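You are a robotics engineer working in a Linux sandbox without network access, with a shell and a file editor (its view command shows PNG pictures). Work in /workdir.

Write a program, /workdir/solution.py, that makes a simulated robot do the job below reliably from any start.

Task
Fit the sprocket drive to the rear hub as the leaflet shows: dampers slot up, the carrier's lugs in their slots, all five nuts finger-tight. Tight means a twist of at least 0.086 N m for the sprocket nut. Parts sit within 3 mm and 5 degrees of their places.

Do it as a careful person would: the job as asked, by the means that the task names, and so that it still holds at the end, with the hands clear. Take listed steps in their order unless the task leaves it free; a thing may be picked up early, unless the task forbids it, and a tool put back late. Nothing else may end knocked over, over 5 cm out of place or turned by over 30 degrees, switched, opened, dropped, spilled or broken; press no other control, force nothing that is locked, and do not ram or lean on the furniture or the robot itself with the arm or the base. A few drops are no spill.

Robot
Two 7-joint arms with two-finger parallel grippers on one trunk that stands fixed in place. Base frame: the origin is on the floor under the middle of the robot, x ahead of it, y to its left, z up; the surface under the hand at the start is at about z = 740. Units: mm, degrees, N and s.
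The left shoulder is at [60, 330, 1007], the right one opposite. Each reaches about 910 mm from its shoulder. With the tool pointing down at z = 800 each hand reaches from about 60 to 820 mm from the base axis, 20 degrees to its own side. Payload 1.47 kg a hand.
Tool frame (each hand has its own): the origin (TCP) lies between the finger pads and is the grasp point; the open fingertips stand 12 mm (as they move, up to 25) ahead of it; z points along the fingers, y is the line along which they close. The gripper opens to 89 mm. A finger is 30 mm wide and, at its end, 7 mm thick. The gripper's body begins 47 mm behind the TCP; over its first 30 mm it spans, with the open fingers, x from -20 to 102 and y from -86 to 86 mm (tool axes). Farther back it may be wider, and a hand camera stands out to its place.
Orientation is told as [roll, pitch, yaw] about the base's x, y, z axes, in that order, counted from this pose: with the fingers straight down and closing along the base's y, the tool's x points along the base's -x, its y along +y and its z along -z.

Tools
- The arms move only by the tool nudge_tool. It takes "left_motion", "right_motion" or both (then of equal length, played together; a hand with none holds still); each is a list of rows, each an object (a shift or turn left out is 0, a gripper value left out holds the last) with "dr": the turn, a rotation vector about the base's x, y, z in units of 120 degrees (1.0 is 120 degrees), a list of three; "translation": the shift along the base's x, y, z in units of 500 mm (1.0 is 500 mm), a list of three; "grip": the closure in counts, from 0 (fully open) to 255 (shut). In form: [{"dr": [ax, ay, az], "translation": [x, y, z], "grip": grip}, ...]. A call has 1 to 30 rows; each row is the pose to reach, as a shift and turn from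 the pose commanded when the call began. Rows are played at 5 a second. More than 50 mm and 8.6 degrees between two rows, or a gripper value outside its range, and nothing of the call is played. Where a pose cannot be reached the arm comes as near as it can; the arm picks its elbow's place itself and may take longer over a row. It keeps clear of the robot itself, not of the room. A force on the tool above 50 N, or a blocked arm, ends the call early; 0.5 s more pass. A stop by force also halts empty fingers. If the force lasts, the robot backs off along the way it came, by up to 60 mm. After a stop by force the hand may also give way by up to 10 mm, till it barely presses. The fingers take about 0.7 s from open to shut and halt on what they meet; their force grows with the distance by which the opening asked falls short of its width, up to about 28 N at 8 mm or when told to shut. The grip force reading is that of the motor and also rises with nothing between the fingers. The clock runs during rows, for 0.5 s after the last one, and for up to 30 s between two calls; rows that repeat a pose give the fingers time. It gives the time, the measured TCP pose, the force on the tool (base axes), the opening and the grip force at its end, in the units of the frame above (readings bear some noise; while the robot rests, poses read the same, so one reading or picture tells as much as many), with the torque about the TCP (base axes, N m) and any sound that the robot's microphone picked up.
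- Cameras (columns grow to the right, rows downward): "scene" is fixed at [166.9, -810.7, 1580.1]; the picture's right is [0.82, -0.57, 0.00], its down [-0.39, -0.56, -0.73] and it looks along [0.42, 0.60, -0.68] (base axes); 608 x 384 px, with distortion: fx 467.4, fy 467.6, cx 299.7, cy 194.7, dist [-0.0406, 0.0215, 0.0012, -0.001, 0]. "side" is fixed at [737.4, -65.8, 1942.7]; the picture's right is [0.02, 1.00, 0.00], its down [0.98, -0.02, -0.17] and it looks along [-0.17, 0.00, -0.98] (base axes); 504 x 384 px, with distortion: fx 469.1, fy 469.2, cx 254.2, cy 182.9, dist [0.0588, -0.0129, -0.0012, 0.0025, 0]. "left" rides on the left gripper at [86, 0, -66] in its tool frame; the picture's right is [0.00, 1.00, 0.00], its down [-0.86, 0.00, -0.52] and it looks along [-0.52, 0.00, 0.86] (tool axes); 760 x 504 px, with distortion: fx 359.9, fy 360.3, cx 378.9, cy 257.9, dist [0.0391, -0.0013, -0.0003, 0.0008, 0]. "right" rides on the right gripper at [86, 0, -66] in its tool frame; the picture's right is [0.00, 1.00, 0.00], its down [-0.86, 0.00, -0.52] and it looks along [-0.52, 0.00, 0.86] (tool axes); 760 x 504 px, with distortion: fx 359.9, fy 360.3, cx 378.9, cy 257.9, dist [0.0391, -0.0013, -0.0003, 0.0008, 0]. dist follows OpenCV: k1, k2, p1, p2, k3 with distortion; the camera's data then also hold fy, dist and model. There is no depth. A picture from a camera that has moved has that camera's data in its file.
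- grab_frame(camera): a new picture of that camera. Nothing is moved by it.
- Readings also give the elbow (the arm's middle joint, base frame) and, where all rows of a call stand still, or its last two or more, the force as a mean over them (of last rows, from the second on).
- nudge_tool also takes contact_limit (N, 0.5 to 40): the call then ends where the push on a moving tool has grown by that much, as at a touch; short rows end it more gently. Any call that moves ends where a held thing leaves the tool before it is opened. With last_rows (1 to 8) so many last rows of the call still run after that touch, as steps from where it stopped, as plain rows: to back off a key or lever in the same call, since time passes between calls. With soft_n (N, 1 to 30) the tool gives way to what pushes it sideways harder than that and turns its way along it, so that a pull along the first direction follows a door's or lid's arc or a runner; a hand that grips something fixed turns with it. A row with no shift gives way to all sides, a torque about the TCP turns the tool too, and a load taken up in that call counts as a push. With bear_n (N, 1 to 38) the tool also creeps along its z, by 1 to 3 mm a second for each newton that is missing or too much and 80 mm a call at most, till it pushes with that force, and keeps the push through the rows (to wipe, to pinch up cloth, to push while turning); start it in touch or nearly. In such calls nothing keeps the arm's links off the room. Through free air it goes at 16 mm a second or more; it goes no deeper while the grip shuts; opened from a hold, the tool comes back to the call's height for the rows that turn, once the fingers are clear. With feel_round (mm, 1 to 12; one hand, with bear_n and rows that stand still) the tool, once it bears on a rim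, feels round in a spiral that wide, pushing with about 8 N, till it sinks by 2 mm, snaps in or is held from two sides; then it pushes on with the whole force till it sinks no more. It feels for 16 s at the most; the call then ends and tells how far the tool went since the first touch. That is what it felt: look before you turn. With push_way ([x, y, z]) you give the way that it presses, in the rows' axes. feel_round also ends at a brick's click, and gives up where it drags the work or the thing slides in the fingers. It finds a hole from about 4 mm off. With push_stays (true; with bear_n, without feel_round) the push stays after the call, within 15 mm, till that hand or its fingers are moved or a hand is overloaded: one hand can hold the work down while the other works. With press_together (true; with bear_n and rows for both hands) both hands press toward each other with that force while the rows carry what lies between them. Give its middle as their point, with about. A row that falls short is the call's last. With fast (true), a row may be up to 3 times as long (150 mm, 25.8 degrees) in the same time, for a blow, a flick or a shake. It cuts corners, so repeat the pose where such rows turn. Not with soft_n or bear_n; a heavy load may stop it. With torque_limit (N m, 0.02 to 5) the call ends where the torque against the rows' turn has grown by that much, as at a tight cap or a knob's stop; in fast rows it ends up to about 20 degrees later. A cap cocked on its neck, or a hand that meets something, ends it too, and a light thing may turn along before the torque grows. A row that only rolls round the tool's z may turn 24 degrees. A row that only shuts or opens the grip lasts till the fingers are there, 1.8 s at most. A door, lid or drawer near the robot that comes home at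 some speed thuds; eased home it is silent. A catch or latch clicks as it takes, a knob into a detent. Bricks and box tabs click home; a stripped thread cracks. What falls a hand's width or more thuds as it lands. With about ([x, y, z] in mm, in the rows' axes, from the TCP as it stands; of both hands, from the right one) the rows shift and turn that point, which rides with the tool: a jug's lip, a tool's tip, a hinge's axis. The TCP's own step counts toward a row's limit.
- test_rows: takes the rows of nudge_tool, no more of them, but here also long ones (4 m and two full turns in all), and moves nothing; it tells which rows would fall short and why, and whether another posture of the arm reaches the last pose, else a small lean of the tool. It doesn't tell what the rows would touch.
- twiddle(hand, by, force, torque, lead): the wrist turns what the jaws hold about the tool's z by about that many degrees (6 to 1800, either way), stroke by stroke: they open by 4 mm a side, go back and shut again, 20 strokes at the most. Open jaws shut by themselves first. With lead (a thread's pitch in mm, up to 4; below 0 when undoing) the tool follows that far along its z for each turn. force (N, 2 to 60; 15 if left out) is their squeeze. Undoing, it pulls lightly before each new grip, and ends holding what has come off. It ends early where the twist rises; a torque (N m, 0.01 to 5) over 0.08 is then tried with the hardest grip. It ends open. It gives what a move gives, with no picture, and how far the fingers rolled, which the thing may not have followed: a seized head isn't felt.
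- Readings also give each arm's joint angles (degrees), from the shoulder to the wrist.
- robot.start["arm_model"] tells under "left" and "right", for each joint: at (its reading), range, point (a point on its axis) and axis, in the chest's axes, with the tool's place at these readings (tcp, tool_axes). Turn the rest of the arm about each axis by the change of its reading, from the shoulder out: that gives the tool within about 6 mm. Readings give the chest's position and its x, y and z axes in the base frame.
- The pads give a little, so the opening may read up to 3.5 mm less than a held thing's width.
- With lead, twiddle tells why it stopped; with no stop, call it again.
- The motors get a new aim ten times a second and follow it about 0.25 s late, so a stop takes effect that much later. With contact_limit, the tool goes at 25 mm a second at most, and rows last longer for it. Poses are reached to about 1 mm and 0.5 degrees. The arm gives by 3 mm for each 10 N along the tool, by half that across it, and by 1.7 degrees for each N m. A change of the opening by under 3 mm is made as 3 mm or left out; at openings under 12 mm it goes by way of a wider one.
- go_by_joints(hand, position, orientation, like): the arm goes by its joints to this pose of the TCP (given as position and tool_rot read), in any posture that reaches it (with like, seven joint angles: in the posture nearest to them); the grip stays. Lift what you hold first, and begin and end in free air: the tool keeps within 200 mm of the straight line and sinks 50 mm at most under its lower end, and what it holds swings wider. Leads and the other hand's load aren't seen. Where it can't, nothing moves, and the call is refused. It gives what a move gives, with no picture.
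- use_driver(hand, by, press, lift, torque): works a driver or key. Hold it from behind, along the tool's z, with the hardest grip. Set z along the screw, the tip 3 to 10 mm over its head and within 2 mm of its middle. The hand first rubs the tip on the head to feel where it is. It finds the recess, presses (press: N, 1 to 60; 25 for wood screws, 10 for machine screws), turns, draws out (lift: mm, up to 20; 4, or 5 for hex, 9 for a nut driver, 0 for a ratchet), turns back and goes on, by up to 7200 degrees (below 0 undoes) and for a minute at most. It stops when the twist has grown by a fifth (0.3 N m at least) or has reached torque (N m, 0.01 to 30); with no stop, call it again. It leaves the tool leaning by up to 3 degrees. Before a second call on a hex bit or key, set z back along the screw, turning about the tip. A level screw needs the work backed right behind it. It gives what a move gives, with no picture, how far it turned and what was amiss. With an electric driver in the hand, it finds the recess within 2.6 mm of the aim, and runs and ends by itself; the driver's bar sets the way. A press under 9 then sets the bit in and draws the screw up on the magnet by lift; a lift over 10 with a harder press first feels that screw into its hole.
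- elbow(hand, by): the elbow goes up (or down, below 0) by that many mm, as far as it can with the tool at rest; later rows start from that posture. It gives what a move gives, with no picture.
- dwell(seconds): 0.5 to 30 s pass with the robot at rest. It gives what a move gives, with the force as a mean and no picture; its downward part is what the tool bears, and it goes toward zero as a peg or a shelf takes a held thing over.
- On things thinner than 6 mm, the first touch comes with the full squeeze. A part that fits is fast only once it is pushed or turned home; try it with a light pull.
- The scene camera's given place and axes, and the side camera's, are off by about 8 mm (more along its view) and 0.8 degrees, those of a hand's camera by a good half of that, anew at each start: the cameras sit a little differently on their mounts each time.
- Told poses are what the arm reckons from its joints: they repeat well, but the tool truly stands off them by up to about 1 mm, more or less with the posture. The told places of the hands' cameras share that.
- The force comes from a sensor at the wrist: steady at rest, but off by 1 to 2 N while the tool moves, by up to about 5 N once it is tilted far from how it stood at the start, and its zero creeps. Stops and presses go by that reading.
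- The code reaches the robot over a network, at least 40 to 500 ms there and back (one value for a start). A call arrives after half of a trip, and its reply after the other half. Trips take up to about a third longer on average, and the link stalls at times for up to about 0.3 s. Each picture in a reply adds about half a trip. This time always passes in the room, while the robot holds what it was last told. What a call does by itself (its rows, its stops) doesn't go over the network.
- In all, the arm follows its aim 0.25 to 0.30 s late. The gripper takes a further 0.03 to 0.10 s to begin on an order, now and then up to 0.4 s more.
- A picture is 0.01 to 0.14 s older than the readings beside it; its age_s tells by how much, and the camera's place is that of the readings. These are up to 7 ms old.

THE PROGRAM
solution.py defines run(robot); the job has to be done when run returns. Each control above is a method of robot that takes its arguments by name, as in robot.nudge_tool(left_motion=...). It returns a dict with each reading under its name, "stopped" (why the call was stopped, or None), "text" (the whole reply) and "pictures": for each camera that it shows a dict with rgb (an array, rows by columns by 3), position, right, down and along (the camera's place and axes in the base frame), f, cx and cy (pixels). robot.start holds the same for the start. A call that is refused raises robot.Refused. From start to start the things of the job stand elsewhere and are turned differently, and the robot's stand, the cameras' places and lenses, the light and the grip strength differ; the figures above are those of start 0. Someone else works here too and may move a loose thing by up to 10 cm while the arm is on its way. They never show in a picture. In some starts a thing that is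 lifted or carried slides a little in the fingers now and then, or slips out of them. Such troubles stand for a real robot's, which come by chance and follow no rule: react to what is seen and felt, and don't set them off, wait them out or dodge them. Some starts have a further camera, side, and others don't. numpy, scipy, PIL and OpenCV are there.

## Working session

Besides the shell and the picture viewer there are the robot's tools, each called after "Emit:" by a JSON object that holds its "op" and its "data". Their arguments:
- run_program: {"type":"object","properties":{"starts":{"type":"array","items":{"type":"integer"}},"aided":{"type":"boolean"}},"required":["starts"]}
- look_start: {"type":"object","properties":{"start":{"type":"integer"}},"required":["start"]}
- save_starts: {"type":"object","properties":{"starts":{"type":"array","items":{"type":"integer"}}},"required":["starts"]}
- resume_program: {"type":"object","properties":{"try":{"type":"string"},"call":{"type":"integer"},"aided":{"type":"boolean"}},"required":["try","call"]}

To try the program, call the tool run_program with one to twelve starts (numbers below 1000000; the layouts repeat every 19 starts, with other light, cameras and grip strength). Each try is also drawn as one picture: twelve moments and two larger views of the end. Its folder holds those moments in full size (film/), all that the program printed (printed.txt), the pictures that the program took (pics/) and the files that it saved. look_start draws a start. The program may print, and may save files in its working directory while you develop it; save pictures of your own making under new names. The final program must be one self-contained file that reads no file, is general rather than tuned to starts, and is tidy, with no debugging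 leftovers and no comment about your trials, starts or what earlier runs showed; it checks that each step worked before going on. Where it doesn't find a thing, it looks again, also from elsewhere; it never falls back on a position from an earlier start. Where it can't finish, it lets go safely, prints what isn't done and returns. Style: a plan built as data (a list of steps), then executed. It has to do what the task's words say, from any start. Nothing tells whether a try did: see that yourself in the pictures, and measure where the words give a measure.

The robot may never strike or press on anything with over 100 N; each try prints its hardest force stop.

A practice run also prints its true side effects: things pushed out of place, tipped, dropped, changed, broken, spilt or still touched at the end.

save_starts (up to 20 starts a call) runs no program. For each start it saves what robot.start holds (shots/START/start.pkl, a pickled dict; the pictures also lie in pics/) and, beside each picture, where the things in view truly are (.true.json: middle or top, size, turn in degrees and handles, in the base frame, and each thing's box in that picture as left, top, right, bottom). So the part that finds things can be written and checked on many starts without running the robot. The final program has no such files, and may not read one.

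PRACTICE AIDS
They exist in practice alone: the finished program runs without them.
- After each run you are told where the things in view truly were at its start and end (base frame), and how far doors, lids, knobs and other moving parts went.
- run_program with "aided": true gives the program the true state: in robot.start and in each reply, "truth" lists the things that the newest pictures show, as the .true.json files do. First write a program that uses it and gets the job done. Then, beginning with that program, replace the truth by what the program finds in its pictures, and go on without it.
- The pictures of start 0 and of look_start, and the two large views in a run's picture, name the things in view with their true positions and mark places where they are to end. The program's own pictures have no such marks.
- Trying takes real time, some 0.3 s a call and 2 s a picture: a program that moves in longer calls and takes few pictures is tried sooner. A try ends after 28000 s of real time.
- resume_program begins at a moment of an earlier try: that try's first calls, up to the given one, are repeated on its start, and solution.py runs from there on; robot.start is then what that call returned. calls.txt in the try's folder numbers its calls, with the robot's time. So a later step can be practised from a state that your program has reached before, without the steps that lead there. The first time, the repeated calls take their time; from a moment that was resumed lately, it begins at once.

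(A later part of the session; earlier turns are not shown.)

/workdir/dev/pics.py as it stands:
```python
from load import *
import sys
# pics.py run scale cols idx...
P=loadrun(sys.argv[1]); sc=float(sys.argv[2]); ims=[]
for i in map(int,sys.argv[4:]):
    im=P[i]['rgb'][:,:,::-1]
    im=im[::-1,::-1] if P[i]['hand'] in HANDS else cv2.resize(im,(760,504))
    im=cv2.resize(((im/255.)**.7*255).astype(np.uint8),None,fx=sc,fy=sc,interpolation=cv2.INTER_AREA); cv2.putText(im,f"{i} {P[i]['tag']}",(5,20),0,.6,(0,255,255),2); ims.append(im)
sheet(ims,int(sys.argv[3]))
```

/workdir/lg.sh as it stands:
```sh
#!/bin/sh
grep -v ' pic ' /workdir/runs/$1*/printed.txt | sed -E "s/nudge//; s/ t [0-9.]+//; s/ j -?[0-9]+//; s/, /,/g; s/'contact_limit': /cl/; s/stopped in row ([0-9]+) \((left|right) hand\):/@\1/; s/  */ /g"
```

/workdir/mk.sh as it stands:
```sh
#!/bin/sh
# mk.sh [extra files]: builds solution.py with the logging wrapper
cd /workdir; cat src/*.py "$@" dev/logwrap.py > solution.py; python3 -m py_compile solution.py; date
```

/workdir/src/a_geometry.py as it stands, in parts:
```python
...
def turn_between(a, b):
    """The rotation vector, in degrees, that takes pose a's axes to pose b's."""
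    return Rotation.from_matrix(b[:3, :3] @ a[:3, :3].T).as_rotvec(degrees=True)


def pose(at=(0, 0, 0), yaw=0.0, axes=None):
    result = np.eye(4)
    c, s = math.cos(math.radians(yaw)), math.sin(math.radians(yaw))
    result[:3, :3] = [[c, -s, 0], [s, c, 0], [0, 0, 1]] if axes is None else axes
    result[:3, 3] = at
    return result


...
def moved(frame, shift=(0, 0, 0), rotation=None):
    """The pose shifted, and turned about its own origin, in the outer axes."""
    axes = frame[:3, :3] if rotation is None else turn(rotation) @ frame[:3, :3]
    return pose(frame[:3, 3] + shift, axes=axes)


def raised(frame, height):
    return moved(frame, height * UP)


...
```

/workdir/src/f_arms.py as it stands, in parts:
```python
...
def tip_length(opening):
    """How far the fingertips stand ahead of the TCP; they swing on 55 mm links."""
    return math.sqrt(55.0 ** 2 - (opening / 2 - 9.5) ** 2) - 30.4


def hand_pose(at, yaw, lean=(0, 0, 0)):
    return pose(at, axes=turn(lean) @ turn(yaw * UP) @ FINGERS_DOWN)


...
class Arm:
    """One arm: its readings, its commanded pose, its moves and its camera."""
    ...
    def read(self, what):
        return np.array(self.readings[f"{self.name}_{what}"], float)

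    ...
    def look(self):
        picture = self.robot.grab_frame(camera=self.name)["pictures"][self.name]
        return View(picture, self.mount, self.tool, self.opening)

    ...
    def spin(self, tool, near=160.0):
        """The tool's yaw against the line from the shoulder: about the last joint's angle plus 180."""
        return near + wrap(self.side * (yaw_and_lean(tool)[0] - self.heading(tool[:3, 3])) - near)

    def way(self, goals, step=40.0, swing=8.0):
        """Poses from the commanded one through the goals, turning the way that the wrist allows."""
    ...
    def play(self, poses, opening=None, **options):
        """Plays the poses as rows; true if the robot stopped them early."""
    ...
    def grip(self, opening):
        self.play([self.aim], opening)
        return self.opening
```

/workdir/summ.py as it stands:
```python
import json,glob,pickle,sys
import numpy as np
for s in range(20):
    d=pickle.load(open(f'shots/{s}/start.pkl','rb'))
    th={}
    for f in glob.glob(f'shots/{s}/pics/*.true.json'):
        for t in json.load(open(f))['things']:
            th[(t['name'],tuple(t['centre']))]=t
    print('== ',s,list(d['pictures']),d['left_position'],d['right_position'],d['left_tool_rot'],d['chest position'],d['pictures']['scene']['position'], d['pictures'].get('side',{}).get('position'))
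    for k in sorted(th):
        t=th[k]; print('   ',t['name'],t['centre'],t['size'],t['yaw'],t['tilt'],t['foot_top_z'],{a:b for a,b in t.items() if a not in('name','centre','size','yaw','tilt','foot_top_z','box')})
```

```bash
cd /workdir; python3 summ.py | head -120; ./lg.sh 006 | tail -40; ls runs/006*; ls shots/4 shots/4/pics
```

```text
==  0 ['scene', 'right', 'left', 'side'] [382.8, 81.6, 1110.9] [406.0, -282.3, 1169.4] [0.0, 0.0, 0.0] [-0.1, 0.0, 1007.1] [ 166.9 -810.7 1580.1] [ 737.4  -65.8 1942.7]
    axle collar [722.0, -159.0, 748.0] [28.0, 28.0, 16.0] -2.0 0 [740.0, 756.0] {}
    rear sprocket [608.0, -431.0, 761.0] [208.0, 208.0, 7.0] -90.0 0 [758.0, 765.0] {}
    rubber damper [447.0, 242.0, 751.0] [33.0, 69.0, 22.0] 113.0 0 [740.0, 762.0] {}
    rubber damper [451.0, 151.0, 751.0] [33.0, 69.0, 22.0] -92.0 0 [740.0, 762.0] {}
    rubber damper [541.0, 259.0, 751.0] [33.0, 69.0, 22.0] -76.0 0 [740.0, 762.0] {}
    rubber damper [551.0, 337.0, 751.0] [33.0, 69.0, 22.0] -41.0 0 [740.0, 762.0] {}
    rubber damper [655.0, 258.0, 751.0] [33.0, 69.0, 22.0] -179.0 0 [740.0, 762.0] {}
    sprocket carrier [625.0, 77.0, 760.0] [142.0, 142.0, 41.0] -126.0 0 [740.0, 781.0] {}
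    sprocket nut [417.0, -267.0, 746.0] [22.0, 22.0, 11.0] 62.0 0 [740.0, 751.0] {}
    sprocket nut [578.0, -296.0, 746.0] [22.0, 22.0, 11.0] 179.0 0 [740.0, 751.0] {}
    sprocket nut [631.0, -292.0, 746.0] [22.0, 22.0, 11.0] 172.0 0 [740.0, 751.0] {}
    sprocket nut [673.0, -568.0, 746.0] [22.0, 22.0, 11.0] 71.0 0 [740.0, 751.0] {}
    sprocket nut [703.0, -283.0, 746.0] [22.0, 22.0, 11.0] -107.0 0 [740.0, 751.0] {}
==  1 ['scene', 'right', 'left', 'side'] [315.1, 232.7, 1144.2] [371.5, -123.6, 1171.8] [0.0, 0.0, 0.0] [-0.0, -0.0, 1007.2] [1112.6  149.7 1727.8] [ 108.1 1080.9 1168.1]
    axle collar [344.0, 542.0, 748.0] [28.0, 28.0, 16.0] 107.0 0 [740.0, 756.0] {}
    rear sprocket [451.0, -103.0, 761.0] [208.0, 208.0, 7.0] -95.0 0 [758.0, 765.0] {}
    rubber damper [353.0, 398.0, 751.0] [33.0, 69.0, 22.0] -124.0 0 [740.0, 762.0] {}
    rubber damper [372.0, 270.0, 751.0] [33.0, 69.0, 22.0] 20.0 0 [740.0, 762.0] {}
    rubber damper [461.0, 504.0, 751.0] [33.0, 69.0, 22.0] 16.0 0 [740.0, 762.0] {}
    rubber damper [652.0, 566.0, 751.0] [33.0, 69.0, 22.0] 37.0 0 [740.0, 762.0] {}
    rubber damper [746.0, 445.0, 751.0] [33.0, 69.0, 22.0] -143.0 0 [740.0, 762.0] {}
    sprocket carrier [566.0, 303.0, 760.0] [142.0, 142.0, 41.0] 131.0 0 [740.0, 781.0] {}
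    sprocket nut [310.0, -104.0, 746.0] [22.0, 22.0, 11.0] -93.0 0 [740.0, 751.0] {}
    sprocket nut [312.0, 80.0, 746.0] [22.0, 22.0, 11.0] -57.0 0 [740.0, 751.0] {}
    sprocket nut [316.0, -329.0, 746.0] [22.0, 22.0, 11.0] -22.0 0 [740.0, 751.0] {}
    sprocket nut [489.0, -334.0, 746.0] [22.0, 22.0, 11.0] 10.0 0 [740.0, 751.0] {}
    sprocket nut [498.0, -257.0, 746.0] [22.0, 22.0, 11.0] 113.0 0 [740.0, 751.0] {}
    sprocket rest [451.0, -103.0, 749.0] [150.0, 150.0, 18.0] -95.0 0 [740.0, 758.0] {}
==  2 ['scene', 'right', 'left', 'side'] [356.6, 294.6, 1152.6] [462.8, 6.1, 1111.8] [-0.1, -0.1, -0.1] [0.0, -0.1, 1006.9] [ 700.9  942.5 1460.1] [  98.7  838.3 1591.6]
    axle collar [425.0, 299.0, 748.0] [28.0, 28.0, 16.0] -13.0 0 [740.0, 756.0] {}
    rear sprocket [556.0, -92.0, 761.0] [208.0, 208.0, 7.0] -81.0 0 [758.0, 765.0] {}
    rubber damper [312.0, 560.0, 751.0] [33.0, 69.0, 22.0] -6.0 0 [740.0, 762.0] {}
    rubber damper [394.0, 525.0, 751.0] [33.0, 69.0, 22.0] -27.0 0 [740.0, 762.0] {}
    rubber damper [436.0, 403.0, 751.0] [33.0, 69.0, 22.0] -123.0 0 [740.0, 762.0] {}
    rubber damper [518.0, 600.0, 751.0] [33.0, 69.0, 22.0] 50.0 0 [740.0, 762.0] {}
    rubber damper [560.0, 275.0, 751.0] [33.0, 69.0, 22.0] -107.0 0 [740.0, 762.0] {}
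    sprocket carrier [591.0, 395.0, 760.0] [142.0, 142.0, 41.0] 93.0 0 [740.0, 781.0] {}
    sprocket nut [319.0, -229.0, 746.0] [22.0, 22.0, 11.0] -1.0 0 [740.0, 751.0] {}
    sprocket nut [328.0, 155.0, 746.0] [22.0, 22.0, 11.0] -79.0 0 [740.0, 751.0] {}
    sprocket nut [392.0, -167.0, 746.0] [22.0, 22.0, 11.0] 156.0 0 [740.0, 751.0] {}
    sprocket nut [404.0, -57.0, 746.0] [22.0, 22.0, 11.0] 104.0 0 [740.0, 751.0] {}
    sprocket nut [439.0, -310.0, 746.0] [22.0, 22.0, 11.0] 98.0 0 [740.0, 751.0] {}
    sprocket rest [556.0, -92.0, 749.0] [150.0, 150.0, 18.0] -81.0 0 [740.0, 758.0] {}
==  3 ['scene', 'right', 'left', 'side'] [368.1, 133.3, 1101.3] [364.4, -143.2, 1176.7] [0.0, 0.0, 0.0] [-0.0, 0.0, 1007.0] [ 212.1 -777.7 1513.5] [ 312.1  -57.9 1945.2]
    axle collar [749.0, -64.0, 748.0] [28.0, 28.0, 16.0] -21.0 0 [740.0, 756.0] {}
    rear sprocket [647.0, -313.0, 761.0] [208.0, 208.0, 7.0] -87.0 0 [758.0, 765.0] {}
    rubber damper [463.0, 214.0, 751.0] [33.0, 69.0, 22.0] 46.0 0 [740.0, 762.0] {}
    rubber damper [490.0, 90.0, 751.0] [33.0, 69.0, 22.0] 17.0 0 [740.0, 762.0] {}
    rubber damper [563.0, 290.0, 751.0] [33.0, 69.0, 22.0] -180.0 0 [740.0, 762.0] {}
    rubber damper [638.0, 282.0, 751.0] [33.0, 69.0, 22.0] 86.0 0 [740.0, 762.0] {}
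    rubber damper [728.0, 397.0, 751.0] [33.0, 69.0, 22.0] 125.0 0 [740.0, 762.0] {}
    sprocket carrier [658.0, 164.0, 760.0] [142.0, 142.0, 41.0] 87.0 0 [740.0, 781.0] {}
    sprocket nut [395.0, -21.0, 746.0] [22.0, 22.0, 11.0] -116.0 0 [740.0, 751.0] {}
    sprocket nut [409.0, -359.0, 746.0] [22.0, 22.0, 11.0] -180.0 0 [740.0, 751.0] {}
    sprocket nut [439.0, -169.0, 746.0] [22.0, 22.0, 11.0] 92.0 0 [740.0, 751.0] {}
    sprocket nut [457.0, -310.0, 746.0] [22.0, 22.0, 11.0] -88.0 0 [740.0, 751.0] {}
    sprocket nut [746.0, -172.0, 746.0] [22.0, 22.0, 11.0] -60.0 0 [740.0, 751.0] {}
==  4 ['scene', 'right', 'left', 'side'] [364.7, 143.4, 1109.4] [369.7, -128.8, 1173.2] [0.0, 0.1, 0.1] [0.1, -0.1, 1006.9] [ 898.2 -596.3 1471.2] [ 128.8   80.7 1945.7]
    axle collar [278.0, 23.0, 748.0] [28.0, 28.0, 16.0] -149.0 0 [740.0, 756.0] {}
    rear sprocket [488.0, -213.0, 761.0] [208.0, 208.0, 7.0] -86.0 0 [758.0, 765.0] {}
    rubber damper [319.0, 138.0, 751.0] [33.0, 69.0, 22.0] -37.0 0 [740.0, 762.0] {}
    rubber damper [330.0, 311.0, 751.0] [33.0, 69.0, 22.0] -97.0 0 [740.0, 762.0] {}
    rubber damper [405.0, 556.0, 751.0] [33.0, 69.0, 22.0] 135.0 0 [740.0, 762.0] {}
    rubber damper [418.0, 429.0, 751.0] [33.0, 69.0, 22.0] 135.0 0 [740.0, 762.0] {}
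    rubber damper [602.0, 445.0, 751.0] [33.0, 69.0, 22.0] -159.0 0 [740.0, 762.0] {}
    sprocket carrier [469.0, 278.0, 760.0] [142.0, 142.0, 41.0] 79.0 0 [740.0, 781.0] {}
    sprocket nut [297.0, -413.0, 746.0] [22.0, 22.0, 11.0] 131.0 0 [740.0, 751.0] {}
    sprocket nut [318.0, -153.0, 746.0] [22.0, 22.0, 11.0] 7.0 0 [740.0, 751.0] {}
    sprocket nut [332.0, -349.0, 746.0] [22.0, 22.0, 11.0] 78.0 0 [740.0, 751.0] {}
    sprocket nut [358.0, -404.0, 746.0] [22.0, 22.0, 11.0] -90.0 0 [740.0, 751.0] {}
    sprocket nut [464.0, -374.0, 746.0] [22.0, 22.0, 11.0] -154.0 0 [740.0, 751.0] {}
==  5 ['scene', 'right', 'left', 'side'] [375.5, 110.5, 1106.0] [344.8, -185.4, 1114.1] [0.0, 0.0, 0.0] [0.1, -0.1, 1006.9] [ 178.8  989.1 1783.7] [ 102.7   55.3 1874. ]
    axle collar [463.0, 108.0, 748.0] [28.0, 28.0, 16.0] 54.0 0 [740.0, 756.0] {}
    rear sprocket [535.0, -267.0, 761.0] [208.0, 208.0, 7.0] -89.0 0 [758.0, 765.0] {}
    rubber damper [303.0, 307.0, 751.0] [33.0, 69.0, 22.0] 6.0 0 [740.0, 762.0] {}
    rubber damper [367.0, 394.0, 751.0] [33.0, 69.0, 22.0] 66.0 0 [740.0, 762.0] {}
    rubber damper [386.0, 274.0, 751.0] [33.0, 69.0, 22.0] 179.0 0 [740.0, 762.0] {}
    rubber damper [433.0, 185.0, 751.0] [33.0, 69.0, 22.0] 176.0 0 [740.0, 762.0] {}
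    rubber damper [470.0, 370.0, 751.0] [33.0, 69.0, 22.0] -83.0 0 [740.0, 762.0] {}
    sprocket carrier [581.0, 192.0, 760.0] [142.0, 142.0, 41.0] 11.0 0 [740.0, 781.0] {}
    sprocket nut [310.0, -149.0, 746.0] [22.0, 22.0, 11.0] 59.0 0 [740.0, 751.0] {}
    sprocket nut [322.0, 18.0, 746.0] [22.0, 22.0, 11.0] -25.0 0 [740.0, 751.0] {}
    sprocket nut [384.0, -262.0, 746.0] [22.0, 22.0, 11.0] -174.0 0 [740.0, 751.0] {}
    sprocket nut [429.0, -251.0, 746.0] [22.0, 22.0, 11.0] 76.0 0 [740.0, 751.0] {}
    sprocket nut [439.0, -415.0, 746.0] [22.0, 22.0, 11.0] 119.0 0 [740.0, 751.0] {}
    sprocket rest [535.0, -267.0, 749.0] [150.0, 150.0, 18.0] -89.0 0 [740.0, 758.0] {}
==  6 ['scene', 'right', 'left', 'side'] [366.5, 409.1, 1190.2] [317.6, -35.8, 1168.3] [0.0, 0.0, 0.0] [-0.0, 0.1, 1006.9] [ 331.6 -716.5 1520.1] [ 110.5  156.5 1931.1]
    axle collar [473.0, 407.0, 748.0] [28.0, 28.0, 16.0] -51.0 0 [740.0, 756.0] {}
    rear sprocket [498.0, -212.0, 761.0] [208.0, 208.0, 7.0] -81.0 0 [758.0, 765.0] {}
    rubber damper [290.0, 279.0, 751.0] [33.0, 69.0, 22.0] 85.0 0 [740.0, 762.0] {}
    rubber damper [343.0, 510.0, 751.0] [33.0, 69.0, 22.0] 145.0 0 [740.0, 762.0] {}
    rubber damper [398.0, 408.0, 751.0] [33.0, 69.0, 22.0] 16.0 0 [740.0, 762.0] {}
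    rubber damper [565.0, 316.0, 751.0] [33.0, 69.0, 22.0] 24.0 0 [740.0, 762.0] {}
    rubber damper [598.0, 479.0, 751.0] [33.0, 69.0, 22.0] 52.0 0 [740.0, 762.0] {}
    sprocket carrier [438.0, 269.0, 760.0] [142.0, 142.0, 41.0] 5.0 0 [740.0, 781.0] {}
    sprocket nut [263.0, 1.0, 746.0] [22.0, 22.0, 11.0] 141.0 0 [740.0, 751.0] {}
    sprocket nut [290.0, 74.0, 746.0] [22.0, 22.0, 11.0] 84.0 0 [740.0, 751.0] {}
    sprocket nut [295.0, -159.0, 746.0] [22.0, 22.0, 11.0] 80.0 0 [740.0, 751.0] {}
    sprocket nut [403.0, -47.0, 746.0] [22.0, 22.0, 11.0] -60.0 0 [740.0, 751.0] {}
    sprocket nut [530.0, -65.0, 746.0] [22.0, 22.0, 11.0] 130.0 0 [740.0, 751.0] {}
==  7 ['scene', 'right', 'left', 'side'] [395.4, 303.0, 1115.3] [318.6, -34.8, 1137.7] [0.0, 0.0, 0.1] [-0.2, -0.0, 1006.9] [1077.7  134.5 1763.3] [  18.7 -502.1 2036.7]
    axle collar [371.0, 669.0, 748.0] [28.0, 28.0, 16.0] 48.0 0 [740.0, 756.0] {}
    rear sprocket [581.0, -114.0, 761.0] [208.0, 208.0, 7.0] -103.0 0 [758.0, 765.0] {}
    rubber damper [383.0, 310.0, 751.0] [33.0, 69.0, 22.0] -133.0 0 [740.0, 762.0] {}
    rubber damper [438.0, 409.0, 751.0] [33.0, 69.0, 22.0] -113.0 0 [740.0, 762.0] {}
    rubber damper [455.0, 713.0, 751.0] [33.0, 69.0, 22.0] -42.0 0 [740.0, 762.0] {}
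    rubber damper [511.0, 543.0, 751.0] [33.0, 69.0, 22.0] 91.0 0 [740.0, 762.0] {}
    rubber damper [635.0, 576.0, 751.0] [33.0, 69.0, 22.0] 21.0 0 [740.0, 762.0] {}
    sprocket carrier [643.0, 426.0, 760.0] [142.0, 142.0, 41.0] -173.0 0 [740.0, 781.0] {}
    sprocket nut [380.0, 56.0, 746.0] [22.0, 22.0, 11.0] 62.0 0 [740.0, 751.0] {}
    sprocket nut [400.0, -147.0, 746.0] [22.0, 22.0, 11.0] -128.0 0 [740.0, 751.0] {}
    sprocket nut [407.0, -286.0, 746.0] [22.0, 22.0, 11.0] 88.0 0 [740.0, 751.0] {}
    sprocket nut [415.0, 153.0, 746.0] [22.0, 22.0, 11.0] -11.0 0 [740.0, 751.0] {}
    sprocket nut [702.0, 146.0, 746.0] [22.0, 22.0, 11.0] 13.0 0 [740.0, 751.0] {}
==  8 ['scene', 'right', 'left', 'side'] [322.3, 332.3, 1171.2] [462.8, -16.7, 1102.5] [0.3, 0.0, -0.1] [-0.1, -0.1, 1007.0] [1011.7  154.7 1713.7] [ 163.2  122.8 1937.6]
    axle collar [287.0, 298.0, 748.0] [28.0, 28.0, 16.0] 174.0 0 [740.0, 756.0] {}
    leaflet [734.0, 183.0, 873.0] [420.0, 193.0, 265.0] -90.0 0 [740.0, 1005.0] {}
    rear sprocket [499.0, -120.0, 761.0] [208.0, 208.0, 7.0] -93.0 0 [758.0, 765.0] {}
    rubber damper [257.0, 602.0, 751.0] [33.0, 69.0, 22.0] -23.0 0 [740.0, 762.0] {}
 #64 l [495.6,-12.7,898.4] [0.1,0.1,73.3] F [0.1,0.2,-0.3] M [-0.02,0.01,0.01] o 31.5 27.9 
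 #65 l {cl20} [496.8,-12.6,884.3] [-0.3,0.2,73.3] F [-0.2,1.9,7.4] M [-0.02,0.01,-0.04] o 31.5 27.6 
 #66 l [496.7,-12.6,884.2] [-0.3,0.2,73.3] F [0.3,0.1,0.0] M [-0.01,0.06,0.01] o 37.6 0.0 
 #67 l [493.9,-13.3,927.4] [0.3,-0.2,72.8] F [0.4,0.2,-0.1] M [-0.04,0.06,0.0] o 37.6 0.1 
 #68 l [495.7,-12.6,901.0] [0.0,-0.1,163.3] F [0.3,0.2,0.0] M [-0.04,0.05,0.0] o 19.6 0.1 
PRESS
 #69 l {'bear_n': 25} [495.9,-14.4,878.8] [0.1,0.0,163.3] F [-9.6,5.8,25.0] M [0.28,0.32,0.02] o 20.3 1.3 
 #70 l [495.8,-12.9,913.0] [0.0,-0.1,163.3] F [0.4,0.2,-0.2] M [-0.03,0.07,0.01] o 19.6 0.2 
 #72 l [496.1,-12.7,980.4] [0.0,-0.1,163.3] F [0.6,0.3,0.0] M [-0.03,0.11,0.02] o 19.6 0.0 
END
damper 4
 #73 l [404.7,556.9,804.5] [0.2,0.0,-135.0] F [0.4,0.5,0.0] M [-0.07,0.07,0.01] o 49.6 0.1 
 #75 l [404.2,557.1,779.7] [0.2,0.1,-135.0] F [0.3,0.1,0.1] M [-0.02,0.06,0.01] o 50.0 0.1 
 #76 l [404.2,557.0,779.9] [0.2,0.1,-135.0] F [0.4,0.2,0.6] M [-0.04,0.05,0.01] o 31.5 28.0 
 #77 l [477.3,40.2,898.6] [-0.1,0.0,145.0] F [0.4,0.2,-0.3] M [-0.01,0.07,0.01] o 31.5 27.8 
 #78 l {cl20} [477.9,38.7,887.7] [-0.1,0.2,145.0] F [-4.7,3.3,13.5] M [0.09,0.13,0.01] o 31.5 28.0 
 #79 l [477.9,38.7,887.6] [-0.1,0.3,145.0] F [0.4,0.3,0.0] M [-0.03,0.07,-0.01] o 38.0 0.0 
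 #80 l [476.7,41.3,924.7] [0.3,-0.2,145.0] F [0.3,0.1,0.1] M [0.0,0.05,0.01] o 38.0 0.1 
 #81 l [477.9,40.0,900.7] [0.1,0.0,55.3] F [0.3,0.2,0.0] M [-0.03,0.07,0.01] o 19.9 0.1 
PRESS
 #82 l {cl35} [480.9,37.8,878.4] [-0.8,0.0,55.1] F [-3.4,2.6,23.3] M [0.2,0.26,0.0] o 19.9 2.4 
 #83 l [477.6,39.4,914.0] [-0.1,0.1,55.1] F [0.3,0.2,-0.2] M [-0.04,0.03,0.01] o 19.2 0.2 
 #85 l [477.2,39.4,979.8] [-0.1,0.1,55.1] F [0.2,0.2,0.0] M [-0.02,0.04,0.01] o 19.2 0.1 
END
 #86 l [477.2,39.4,979.7] [-0.1,0.1,55.1] F [0.2,0.1,0.0] M [-0.02,0.04,0.01] o 88.7 0.1 
 #87 l [450.6,0.1,949.1] [0.0,-0.1,100.0] F [0.2,0.2,0.1] M [-0.03,0.04,0.01] o 88.7 0.1 
 #89 l [450.4,-0.4,949.6] [-0.2,0.0,-160.0] F [0.1,0.3,0.0] M [-0.04,0.03,0.0] o 88.7 0.0 
carrier
 #91 l [467.8,278.6,828.9] [-0.1,-0.1,79.1] F [0.2,0.2,0.0] M [-0.01,0.03,-0.01] o 65.5 0.0 
 #93 l [467.9,279.0,789.0] [-0.1,-0.1,79.1] F [0.2,0.2,0.2] M [-0.02,0.05,0.01] o 65.5 0.0 
 #94 l [467.9,279.0,789.0] [-0.2,-0.2,79.1] F [-0.7,0.3,0.1] M [-0.01,-0.17,0.01] o 50.0 27.9 
 #95 l [467.9,279.5,828.6] [-0.1,-0.1,79.1] F [0.2,0.2,-5.4] M [-0.03,0.03,0.0] o 50.0 27.6 
 #97 l [450.3,0.5,941.5] [-0.2,0.1,127.1] F [0.2,0.3,-5.3] M [-0.05,0.03,-0.01] o 50.0 28.1 
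 #99 l {cl8} [450.4,0.8,898.7] [-0.3,0.1,126.8] F [-0.2,0.8,-5.0] M [-0.01,0.1,0.0] o 50.0 28.0 @18 touch
 #101 l {cl25} [451.0,0.1,890.3] [0.4,0.5,127.1] F [0.2,1.8,-2.0] M [-0.17,0.15,0.08] o 50.0 27.9 @9 touch
 #103 l [450.1,0.7,890.3] [0.0,0.0,127.6] F [0.2,0.4,0.3] M [-0.06,0.04,0.0] o 62.3 0.1 
 #104 l [448.9,1.3,969.0] [-0.5,-0.7,127.6] F [0.2,0.4,0.3] M [-0.04,0.04,0.01] o 62.3 0.1 
 #106 l [328.8,501.1,1049.6] [-0.4,-0.6,120.6] F [0.3,0.3,0.1] M [-0.03,0.03,0.0] o 62.3 0.1 
real 173
 
calls.txt
film
film.png
meta.pkl
pics
printed.txt
solution.py
shots/4:
pics
start.pkl

shots/4/pics:
000_left.json
000_left.png
000_left.true.json
000_right.json
000_right.png
000_right.true.json
000_scene.json
000_scene.png
000_scene.true.json
000_side.json
000_side.png
000_side.true.jsonTraceback (most recent call last):
  File "/workdir/summ.py", line 11, in <module>
    t=th[k]; print('   ',t['name'],t['centre'],t['size'],t['yaw'],t['tilt'],t['foot_top_z'],{a:b for a,b in t.items() if a not in('name','centre','size','yaw','tilt','foot_top_z','box')})
             ~~~~~^^^^^^^^^^^^^^^^^^^^^^^^^^^^^^^^^^^^^^^^^^^^^^^^^^^^^^^^^^^^^^^^^^^^^^^^^^^^^^^^^^^^^^^^^^^^^^^^^^^^^^^^^^^^^^^^^^^^^^^^^^^^^^^^^^^^^^^^^^^^^^^^^^^^^^^^^^^^^^^^^^^^^^^^^
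BrokenPipeError: [Errno 32] Broken pipe
```

View /workdir/start0/pics/000_scene.png

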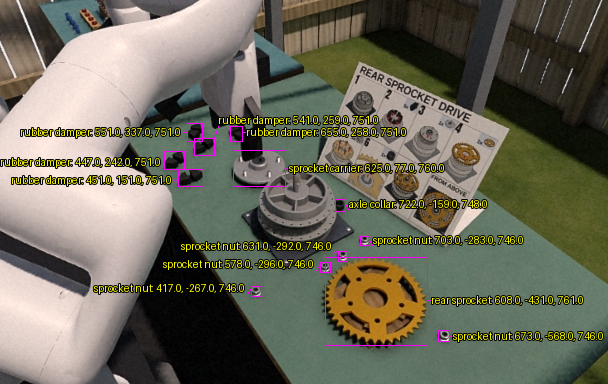

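```bash
cd /workdir; cat > dev/e4.py <<'EOF'
def run(robot):
    R=dict(robot.start); L=Arm(robot,'left',R); A=Arm(robot,'right',R)
    def go(a,*g,step=40,opening=None,**k):
        w=a.way(g,step); return a.play(w+([w[-1]]*2 if not k else []),opening,**k)
    def best(a,part,place,grasps):
        return min(grasps,key=lambda g:max(abs(a.spin(part@g)-150),abs(a.spin(place@g)-150)))
    def at(T,z): T=T.copy(); T[2,3]=z; return T
    def truth(a,n):
        for t in robot.grab_frame(camera=a.name)['truth']:
            if any(k in t['name'] for k in n.split()): print('   TRUTH',t['name'],t['centre'],t['yaw'],t['tilt'],t['foot_top_z'])
    H=pose([450.07,.85,854.5],91.1)
    place=H@pose(yaw=36+72*2)@pose([47.6,0,-22])
    press=min([place@hand_pose([0,0,22+24.6],s) for s in (0,180)],key=lambda T:abs(L.spin(T)-150))
    go(L,raised(press,60),raised(press,12),opening=19)
    L.play([L.aim]*12,bear_n=25); go(L,raised(L.aim,60)); L.grip(89); truth(L,'damper')
    print('carrier')
    part=pose([468,278.85,740],78.87); place=H@pose([0,0,-15],36)
    g=hand_pose([0,0,27+tip_length(50)],0)
    go(L,at(L.aim,1000),at(part@g,1000),raised(part@g,40),opening=66); truth(L,'carrier')
    go(L,part@g,step=10); L.grip(0); go(L,raised(part@g,40),step=15)
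    go(L,at(part@g,1000),at(place@g,1000),raised(place@g,53)); L.look()
    go(L,raised(place@g,20),step=5,contact_limit=15)
    for z in range(18,-10,-2):
        go(L,raised(place@g,z))
        if L.read('force')[2]>15: break
    truth(L,'carrier')
    L.grip(62); go(L,raised(place@g,80)); truth(L,'carrier')
    L.grip(89)
    for y in (100,200): go(L,hand_pose([450,0,970],y)); L.look()
    go(L,at(L.aim,1050),hand_pose([330,500,1050],120))
    for y in (-100,-200): go(A,hand_pose([450,0,970],y)); A.look()
    for y in (-100,-200): go(A,hand_pose([488,-213,950],y)); truth(A,'rear nut collar')
EOF
./mk.sh dev/e4.py; sed -n 80,90p runs/006*/calls.txt | cut -c1-150
```

```text
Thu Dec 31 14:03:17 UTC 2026
80 156.3 s nudge_tool
81 159.9 s nudge_tool
82 163.1 s nudge_tool
83 164.6 s nudge_tool
84 164.7 s grab_frame
85 166.1 s nudge_tool
86 167.6 s nudge_tool
87 169.8 s nudge_tool
88 169.9 s grab_frame
89 173.6 s nudge_tool
90 173.7 s grab_frame
```

Emit:
{"op": "resume_program", "data": {"try": "006_start4", "call": 86, "aided": true}}

```text
start 4: the program ran to its end; ended at 239 s after 45 calls; force stops 0; side effects: none; picture: runs/007_start4/film.png
truly, at the start (base frame, mm): rubber damper middle [330.0, 311.0, 751.0], turned -97.0 degrees; rubber damper middle [602.0, 445.0, 751.0], turned -159.0 degrees; rubber damper middle [319.0, 138.0, 751.0], turned -37.0 degrees; rubber damper middle [418.0, 429.0, 751.0], turned 135.0 degrees; rubber damper middle [405.0, 556.0, 751.0], turned 135.0 degrees; sprocket carrier middle [469.0, 278.0, 760.0], turned 79.0 degrees; rear sprocket middle [488.0, -213.0, 761.0], turned -86.0 degrees; axle collar middle [278.0, 23.0, 748.0], turned -149.0 degrees; sprocket nut middle [464.0, -374.0,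 746.0], turned -154.0 degrees; sprocket nut middle [318.0, -153.0, 746.0], turned 7.0 degrees; sprocket nut middle [332.0, -349.0, 746.0], turned 78.0 degrees; sprocket nut middle [297.0, -413.0, 746.0], turned 131.0 degrees; sprocket nut middle [358.0, -404.0, 746.0], turned -90.0 degrees
truly, at the end (base frame, mm): rubber damper middle [423.0, 38.0, 844.0], turned 126.0 degrees; rubber damper middle [405.0, -15.0, 844.0], turned -162.0 degrees; rubber damper middle [451.0, -48.0, 849.0], turned -90.0 degrees; rubber damper middle [495.0, -15.0, 844.0], turned -17.0 degrees; rubber damper middle [478.0, 38.0, 844.0], turned 55.0 degrees; sprocket carrier middle [450.0, 0.0, 862.0], turned 126.0 degrees; rear sprocket middle [488.0, -213.0, 761.0], turned -86.0 degrees; axle collar middle [278.0, 23.0, 748.0], turned -149.0 degrees; sprocket nut middle [464.0, -374.0, 746.0], turned -154.0 degrees; sprocket nut middle [318.0, -153.0, 746.0], turned 7.0 degrees; sprocket nut middle [332.0, -349.0, 746.0], turned 78.0 degrees; sprocket nut middle [297.0, -413.0, 746.0], turned 131.0 degrees; sprocket nut middle [358.0, -404.0, 746.0], turned -90.0 degrees; sprocket rest middle [488.0, -213.0, 749.0], turned -86.0 degrees; leaflet middle [745.0, 14.0, 873.0], turned -88.0 degrees
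```

```bash
cd /workdir; ./lg.sh 007; ./lg.sh 006 | sed -n 1,200p | grep -n -A14 'damper 2'; cd dev; python3 pics.py 007 .66 3 0 2 3 4 5 6
```

```text
 #1 l [450.9,-46.1,890.8] [-0.1,0.2,91.3] F [0.3,0.3,0.0] M [-0.04,0.06,0.0] o 19.6 0.0 
 #2 l {'bear_n': 25} [451.7,-46.6,885.1] [-0.2,0.1,91.2] F [-7.9,8.3,24.6] M [0.13,0.33,0.0] o 20.7 4.6 
 #3 l [451.1,-45.3,929.0] [-0.2,-0.3,91.2] F [0.0,0.4,-0.2] M [-0.04,0.02,0.01] o 18.8 0.0 @3 the held thing left the tool; the commanded pose is now the measured one
 #4 l [450.8,-45.6,929.1] [-0.2,-0.2,91.2] F [0.2,0.2,-0.1] M [-0.02,0.03,0.0] o 88.3 0.1 
 TRUTH rubber damper [423.0,38.0,844.0] 126.0 0 [833.0,855.0]
 TRUTH rubber damper [405.0,-15.0,844.0] -163.0 0 [833.0,855.0]
 TRUTH rubber damper [451.0,-48.0,849.0] -90.0 0 [838.0,860.0]
 TRUTH rubber damper [496.0,-15.0,844.0] -18.0 0 [833.0,855.0]
 TRUTH rubber damper [479.0,38.0,844.0] 54.0 0 [833.0,855.0]
carrier
 #6 l [467.7,279.7,829.0] [-0.2,0.1,79.0] F [0.1,0.1,0.0] M [-0.01,0.03,0.02] o 66.3 0.1 
 TRUTH sprocket carrier [469.0,278.0,760.0] 79.0 0 [740.0,781.0]
 #8 l [467.6,279.6,789.3] [-0.2,0.1,79.1] F [0.3,0.2,0.2] M [-0.02,0.05,0.01] o 66.3 0.1 
 #9 l [467.6,279.5,789.4] [-0.2,-0.2,79.0] F [-1.3,0.5,0.5] M [-0.09,-0.14,0.0] o 50.0 28.3 
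 #10 l [467.2,279.3,829.6] [-0.1,-0.2,79.1] F [0.2,0.3,-5.4] M [-0.04,0.04,0.0] o 50.0 27.4 
 #11 l [449.7,1.2,941.1] [0.0,0.0,127.0] F [0.3,0.4,-5.3] M [-0.06,0.05,0.01] o 50.0 27.8 
 #13 l {cl15} [450.1,1.0,908.8] [0.0,0.0,127.0] F [0.2,0.1,-5.2] M [-0.01,0.03,0.01] o 50.0 28.2 
 #14 l [450.0,0.9,906.6] [0.0,0.0,127.0] F [0.3,0.3,-5.2] M [-0.05,0.04,0.01] o 50.0 27.7 
 #15 l [450.1,1.0,904.7] [0.0,0.0,127.0] F [0.1,0.2,-5.1] M [-0.02,0.02,0.01] o 50.0 27.2 
 #16 l [450.1,1.2,902.9] [0.0,0.0,127.0] F [0.1,0.3,-5.3] M [-0.03,0.02,0.0] o 50.0 27.9 
 #17 l [450.1,1.2,900.4] [0.0,0.0,127.0] F [0.6,0.2,-5.0] M [-0.04,0.05,-0.01] o 50.0 27.2 
 #18 l [450.0,0.9,899.0] [-0.1,0.1,126.9] F [0.4,-0.1,-3.5] M [-0.05,-0.02,-0.04] o 50.0 28.1 
 #19 l [450.1,0.8,898.5] [0.1,0.1,126.8] F [-0.2,0.9,-0.4] M [-0.08,0.04,-0.16] o 50.0 27.1 
 #20 l [450.2,0.9,893.6] [-0.1,0.0,127.1] F [1.1,-0.2,-3.7] M [-0.05,0.03,-0.19] o 50.0 27.6 
 #21 l [450.2,1.2,892.7] [0.1,0.1,127.2] F [-0.2,2.1,0.2] M [-0.14,0.1,-0.15] o 50.0 27.4 
 #22 l [450.3,1.3,892.5] [0.3,0.1,127.2] F [-0.9,2.6,3.3] M [-0.16,0.21,-0.15] o 50.0 28.4 
 #23 l [450.3,1.3,892.3] [0.4,0.2,127.1] F [-2.3,3.7,6.7] M [-0.18,0.25,-0.17] o 50.0 27.6 
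 #24 l [450.4,1.5,891.6] [0.4,0.2,127.0] F [-2.9,4.2,8.1] M [-0.14,0.28,-0.19] o 50.0 27.8 
 #25 l [450.1,1.3,891.0] [0.2,0.2,127.2] F [-4.2,5.0,10.6] M [-0.07,0.21,-0.11] o 50.0 28.1 
 #26 l [450.2,1.2,890.7] [0.1,0.1,127.3] F [-5.3,5.8,13.7] M [0.03,0.22,-0.05] o 50.0 28.2 
 #27 l [450.9,0.8,889.6] [0.2,0.3,127.4] F [-5.8,5.5,15.5] M [0.04,0.23,0.01] o 50.0 27.9 
 TRUTH sprocket carrier [450.0,0.0,862.0] 126.0 2 [838.0,886.0]
 #29 l [450.8,0.8,889.7] [0.2,0.2,127.4] F [0.0,0.1,0.1] M [0.0,0.01,0.02] o 62.3 0.0 
 #30 l [449.1,1.2,958.8] [-0.3,-0.3,127.0] F [0.3,0.3,0.0] M [-0.05,0.05,0.01] o 62.3 0.1 
 TRUTH sprocket carrier [450.0,0.0,862.0] 126.0 2 [838.0,886.0]
 #32 l [449.1,1.2,958.7] [-0.3,-0.3,127.0] F [0.2,0.3,0.1] M [-0.04,0.04,0.01] o 88.3 0.1 
 #33 l [450.4,-0.6,970.1] [-0.1,-0.2,100.1] F [0.4,0.4,0.0] M [-0.06,0.06,0.02] o 88.3 0.0 
 #35 l [450.4,-0.4,969.5] [-0.1,-0.2,-159.9] F [0.4,0.4,0.1] M [-0.05,0.07,0.0] o 88.3 0.1 
 #37 l [330.0,500.0,1049.3] [0.0,-0.1,120.0] F [0.4,0.4,0.0] M [-0.04,0.06,0.02] o 88.3 0.0 
 #38 r [449.6,0.2,970.2] [0.1,-0.1,-99.8] F [0.3,-0.1,0.1] M [0.02,0.03,-0.01] o 88.7 0.1 
 #40 r [450.1,-0.0,970.1] [0.1,-0.2,160.1] F [0.0,-0.3,-0.1] M [0.04,0.0,-0.01] o 88.7 0.2 
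 #42 r [488.2,-213.3,949.9] [0.0,-0.1,-99.9] F [-0.1,0.0,-0.2] M [0.0,-0.03,0.0] o 88.7 0.0 
 TRUTH rear sprocket [488.0,-213.0,761.0] -86.0 0 [758.0,765.0]
 TRUTH axle collar [278.0,23.0,748.0] -149.0 0 [740.0,756.0]
 TRUTH sprocket nut [464.0,-374.0,746.0] -154.0 0 [740.0,751.0]
 TRUTH sprocket nut [318.0,-153.0,746.0] 7.0 0 [740.0,751.0]
 TRUTH sprocket nut [332.0,-349.0,746.0] 78.0 0 [740.0,751.0]
 TRUTH sprocket nut [297.0,-413.0,746.0] 131.0 0 [740.0,751.0]
 TRUTH sprocket nut [358.0,-404.0,746.0] -90.0 0 [740.0,751.0]
 #44 r [488.1,-213.1,950.4] [0.0,-0.2,160.0] F [-0.1,-0.2,-0.3] M [0.03,-0.02,-0.01] o 88.7 0.0 
 TRUTH rear sprocket [488.0,-213.0,761.0] -86.0 0 [758.0,765.0]
 TRUTH axle collar [278.0,23.0,748.0] -149.0 0 [740.0,756.0]
 TRUTH sprocket nut [464.0,-374.0,746.0] -154.0 0 [740.0,751.0]
 TRUTH sprocket nut [318.0,-153.0,746.0] 7.0 0 [740.0,751.0]
 TRUTH sprocket nut [332.0,-349.0,746.0] 78.0 0 [740.0,751.0]
 TRUTH sprocket nut [297.0,-413.0,746.0] 131.0 0 [740.0,751.0]
 TRUTH sprocket nut [358.0,-404.0,746.0] -90.0 0 [740.0,751.0]
real 71
 
59:damper 2
60- #47 l [318.4,138.6,804.7] [0.0,-0.2,53.6] F [0.0,0.0,0.1] M [-0.02,-0.01,0.02] o 50.0 0.0 
61- #49 l [318.7,138.5,779.4] [0.0,-0.2,53.6] F [0.0,0.1,0.0] M [-0.01,0.01,-0.01] o 50.0 0.1 
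62- #50 l [318.7,138.5,779.6] [0.0,-0.2,53.6] F [-0.1,0.2,0.3] M [-0.02,0.01,0.01] o 31.9 28.5 
63- #51 l [451.7,-47.3,898.8] [-0.2,-0.2,1.4] F [0.3,0.1,-0.1] M [-0.01,0.05,0.0] o 31.9 28.3 
64- #52 l {cl20} [451.2,-47.4,890.0] [-0.2,-0.2,1.4] F [-0.2,0.8,0.9] M [-0.06,0.01,-0.02] o 31.9 27.5 @7 touch
65- #53 l [451.2,-47.4,889.9] [-0.2,-0.2,1.4] F [0.2,0.2,0.2] M [-0.03,0.04,0.01] o 38.0 0.0 
66- #54 l [451.5,-46.4,931.7] [0.1,0.1,1.3] F [0.3,0.1,0.1] M [-0.01,0.05,-0.01] o 38.0 0.1 
67- #55 l [451.3,-46.3,900.9] [0.1,0.1,91.2] F [0.3,0.3,0.2] M [-0.03,0.04,0.01] o 19.9 0.1 
68-PRESS
69- #56 l {'bear_n': 25,'soft_n': 2} [451.9,-45.9,886.2] [-0.6,0.7,91.1] F [0.7,0.1,16.6] M [-0.12,0.05,-0.13] o 18.1 1.2 
70- #57 l [448.7,-42.8,923.8] [0.2,-0.1,91.1] F [0.1,0.0,0.0] M [0.02,0.02,-0.01] o 20.7 0.2 
71- #59 l [448.7,-42.6,980.6] [0.2,-0.1,91.1] F [0.1,0.2,0.1] M [-0.03,0.03,0.02] o 20.7 0.1 
72-END
73-damper 3
```

View /workdir/v/a.png

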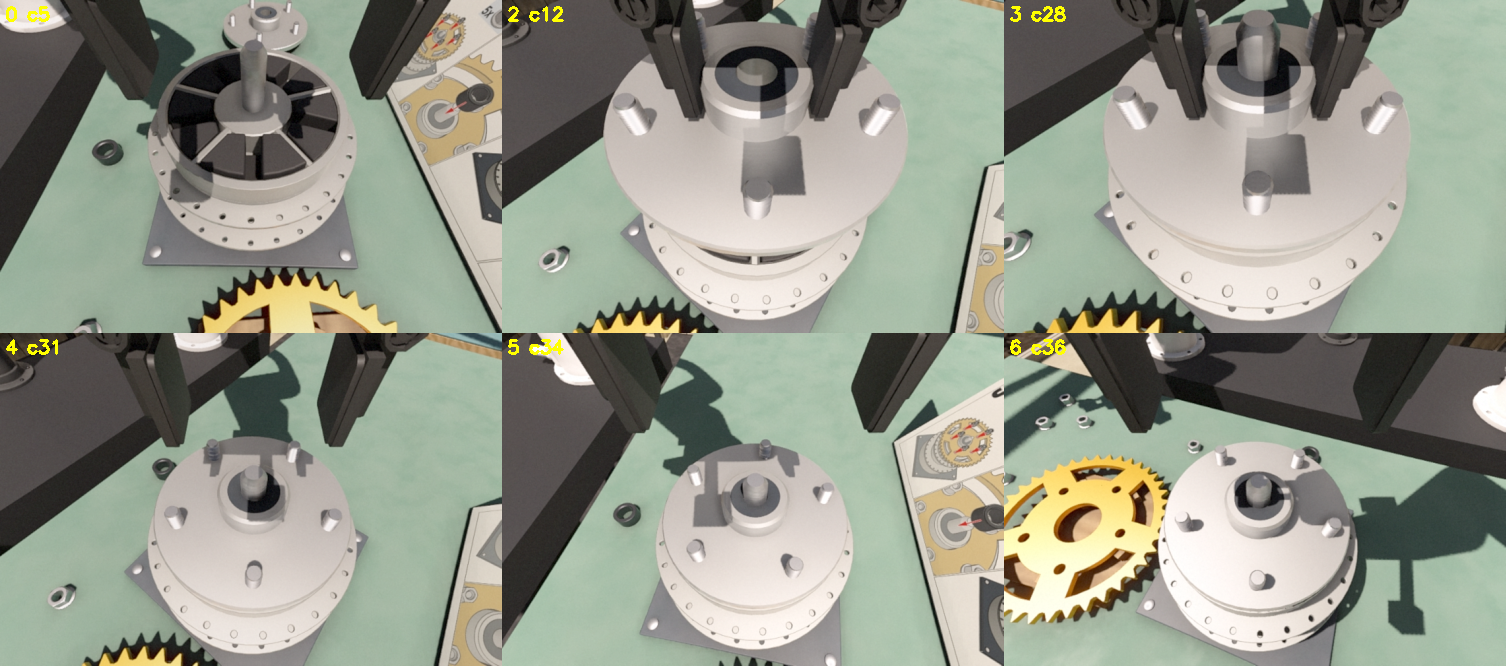

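```bash
cd /workdir; cat > dev/e4.py <<'EOF'
def run(robot):
    R=dict(robot.start); L=Arm(robot,'left',R); A=Arm(robot,'right',R)
    def go(a,*g,step=40,opening=None,**k):
        w=a.way(g,step); return a.play(w+([w[-1]]*2 if not k else []),opening,**k)
    def best(a,part,place,grasps):
        return min(grasps,key=lambda g:max(abs(a.spin(part@g)-150),abs(a.spin(place@g)-150)))
    def at(T,z): T=T.copy(); T[2,3]=z; return T
    def truth(a,n):
        for t in robot.grab_frame(camera=a.name)['truth']:
            if any(k in t['name'] for k in n.split()): print('   TRUTH',t['name'],t['centre'],t['yaw'],t['tilt'],t['foot_top_z'])
    def press(a,force,step=2.5,n=30):
        f0,m0=a.read('force'),a.read('moment'); c=0
        for _ in range(n):
            f,m=a.read('force')-f0,a.read('moment')-m0
            print('      defl',(a.tool-a.aim)[:3,3].round(2),turn_between(a.aim,a.tool).round(2))
            c=c+1 if f[2]>force-2 else 0
            if c>1: break
            a.play([moved(a.aim,[.2*f[0],.2*f[1],-min(step,.5*(force-f[2]))],2*m)])
    H=pose([450.07,.85,854.5],91.1)
    place=H@pose(yaw=36+72*2)@pose([47.6,0,-22])
    pr=min([place@hand_pose([0,0,22+24.6],s) for s in (0,180)],key=lambda T:abs(L.spin(T)-150))
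    go(L,raised(pr,60),raised(pr,9),opening=19)
    press(L,34); go(L,raised(L.tool,60)); L.grip(89); truth(L,'damper')
    for y in (100,200,20): go(L,hand_pose([450,0,950],y)); L.look()
    print('carrier')
    part=pose([468,278.85,740],78.87); place=H@pose([0,0,-15],35)
    g=hand_pose([0,0,27+tip_length(50)],0)
    go(L,at(L.aim,1000),at(part@g,1000),raised(part@g,40),opening=66); truth(L,'carrier')
    go(L,part@g,step=10); L.grip(0); go(L,raised(part@g,40),step=15)
    go(L,at(part@g,1000),at(place@g,1000),raised(place@g,53)); L.look()
    go(L,raised(place@g,16),step=5,contact_limit=15)
    press(L,25)
    truth(L,'carrier'); go(L,L.tool)
    L.grip(62); go(L,raised(place@g,80)); truth(L,'carrier')
    L.grip(89)
    for y in (100,200): go(L,hand_pose([450,0,970],y)); L.look()
    go(L,at(L.aim,1050),hand_pose([330,500,1050],120))
    for y in (-100,-200): go(A,hand_pose([450,0,970],y)); A.look()
    for y in (-100,-200): go(A,hand_pose([488,-213,950],y)); truth(A,'rear')
EOF
./mk.sh dev/e4.py
```

```text
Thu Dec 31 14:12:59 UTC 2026
```

Emit:
{"op": "resume_program", "data": {"try": "006_start4", "call": 86, "aided": true}}

```text
start 4: the program ran to its end; ended at 256 s after 68 calls; force stops 1, the hardest at 50 N; side effects: none; picture: runs/008_start4/film.png
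truly, at the start (base frame, mm): rubber damper middle [330.0, 311.0, 751.0], turned -97.0 degrees; rubber damper middle [602.0, 445.0, 751.0], turned -159.0 degrees; rubber damper middle [319.0, 138.0, 751.0], turned -37.0 degrees; rubber damper middle [418.0, 429.0, 751.0], turned 135.0 degrees; rubber damper middle [405.0, 556.0, 751.0], turned 135.0 degrees; sprocket carrier middle [469.0, 278.0, 760.0], turned 79.0 degrees; rear sprocket middle [488.0, -213.0, 761.0], turned -86.0 degrees; axle collar middle [278.0, 23.0, 748.0], turned -149.0 degrees; sprocket nut middle [464.0, -374.0, 746.0], turned -154.0 degrees; sprocket nut middle [318.0, -153.0, 746.0], turned 7.0 degrees; sprocket nut middle [332.0, -349.0, 746.0], turned 78.0 degrees; sprocket nut middle [297.0, -413.0, 746.0], turned 131.0 degrees; sprocket nut middle [358.0, -404.0, 746.0], turned -90.0 degrees
truly, at the end (base frame, mm): rubber damper middle [423.0, 38.0, 844.0], turned 126.0 degrees; rubber damper middle [405.0, -15.0, 844.0], turned -163.0 degrees; rubber damper middle [450.0, -48.0, 844.0], turned -90.0 degrees; rubber damper middle [495.0, -15.0, 844.0], turned -17.0 degrees; rubber damper middle [478.0, 38.0, 844.0], turned 54.0 degrees; sprocket carrier middle [450.0, 0.0, 860.0], turned 126.0 degrees; rear sprocket middle [488.0, -213.0, 761.0], turned -86.0 degrees; axle collar middle [278.0, 23.0, 748.0], turned -149.0 degrees; sprocket nut middle [464.0, -374.0, 746.0], turned -154.0 degrees; sprocket nut middle [318.0, -153.0, 746.0], turned 7.0 degrees; sprocket nut middle [332.0, -349.0, 746.0], turned 78.0 degrees; sprocket nut middle [297.0, -413.0, 746.0], turned 131.0 degrees; sprocket nut middle [358.0, -404.0, 746.0], turned -90.0 degrees; sprocket rest middle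 [488.0, -213.0, 749.0], turned -86.0 degrees; leaflet middle [745.0, 14.0, 873.0], turned -88.0 degrees
```

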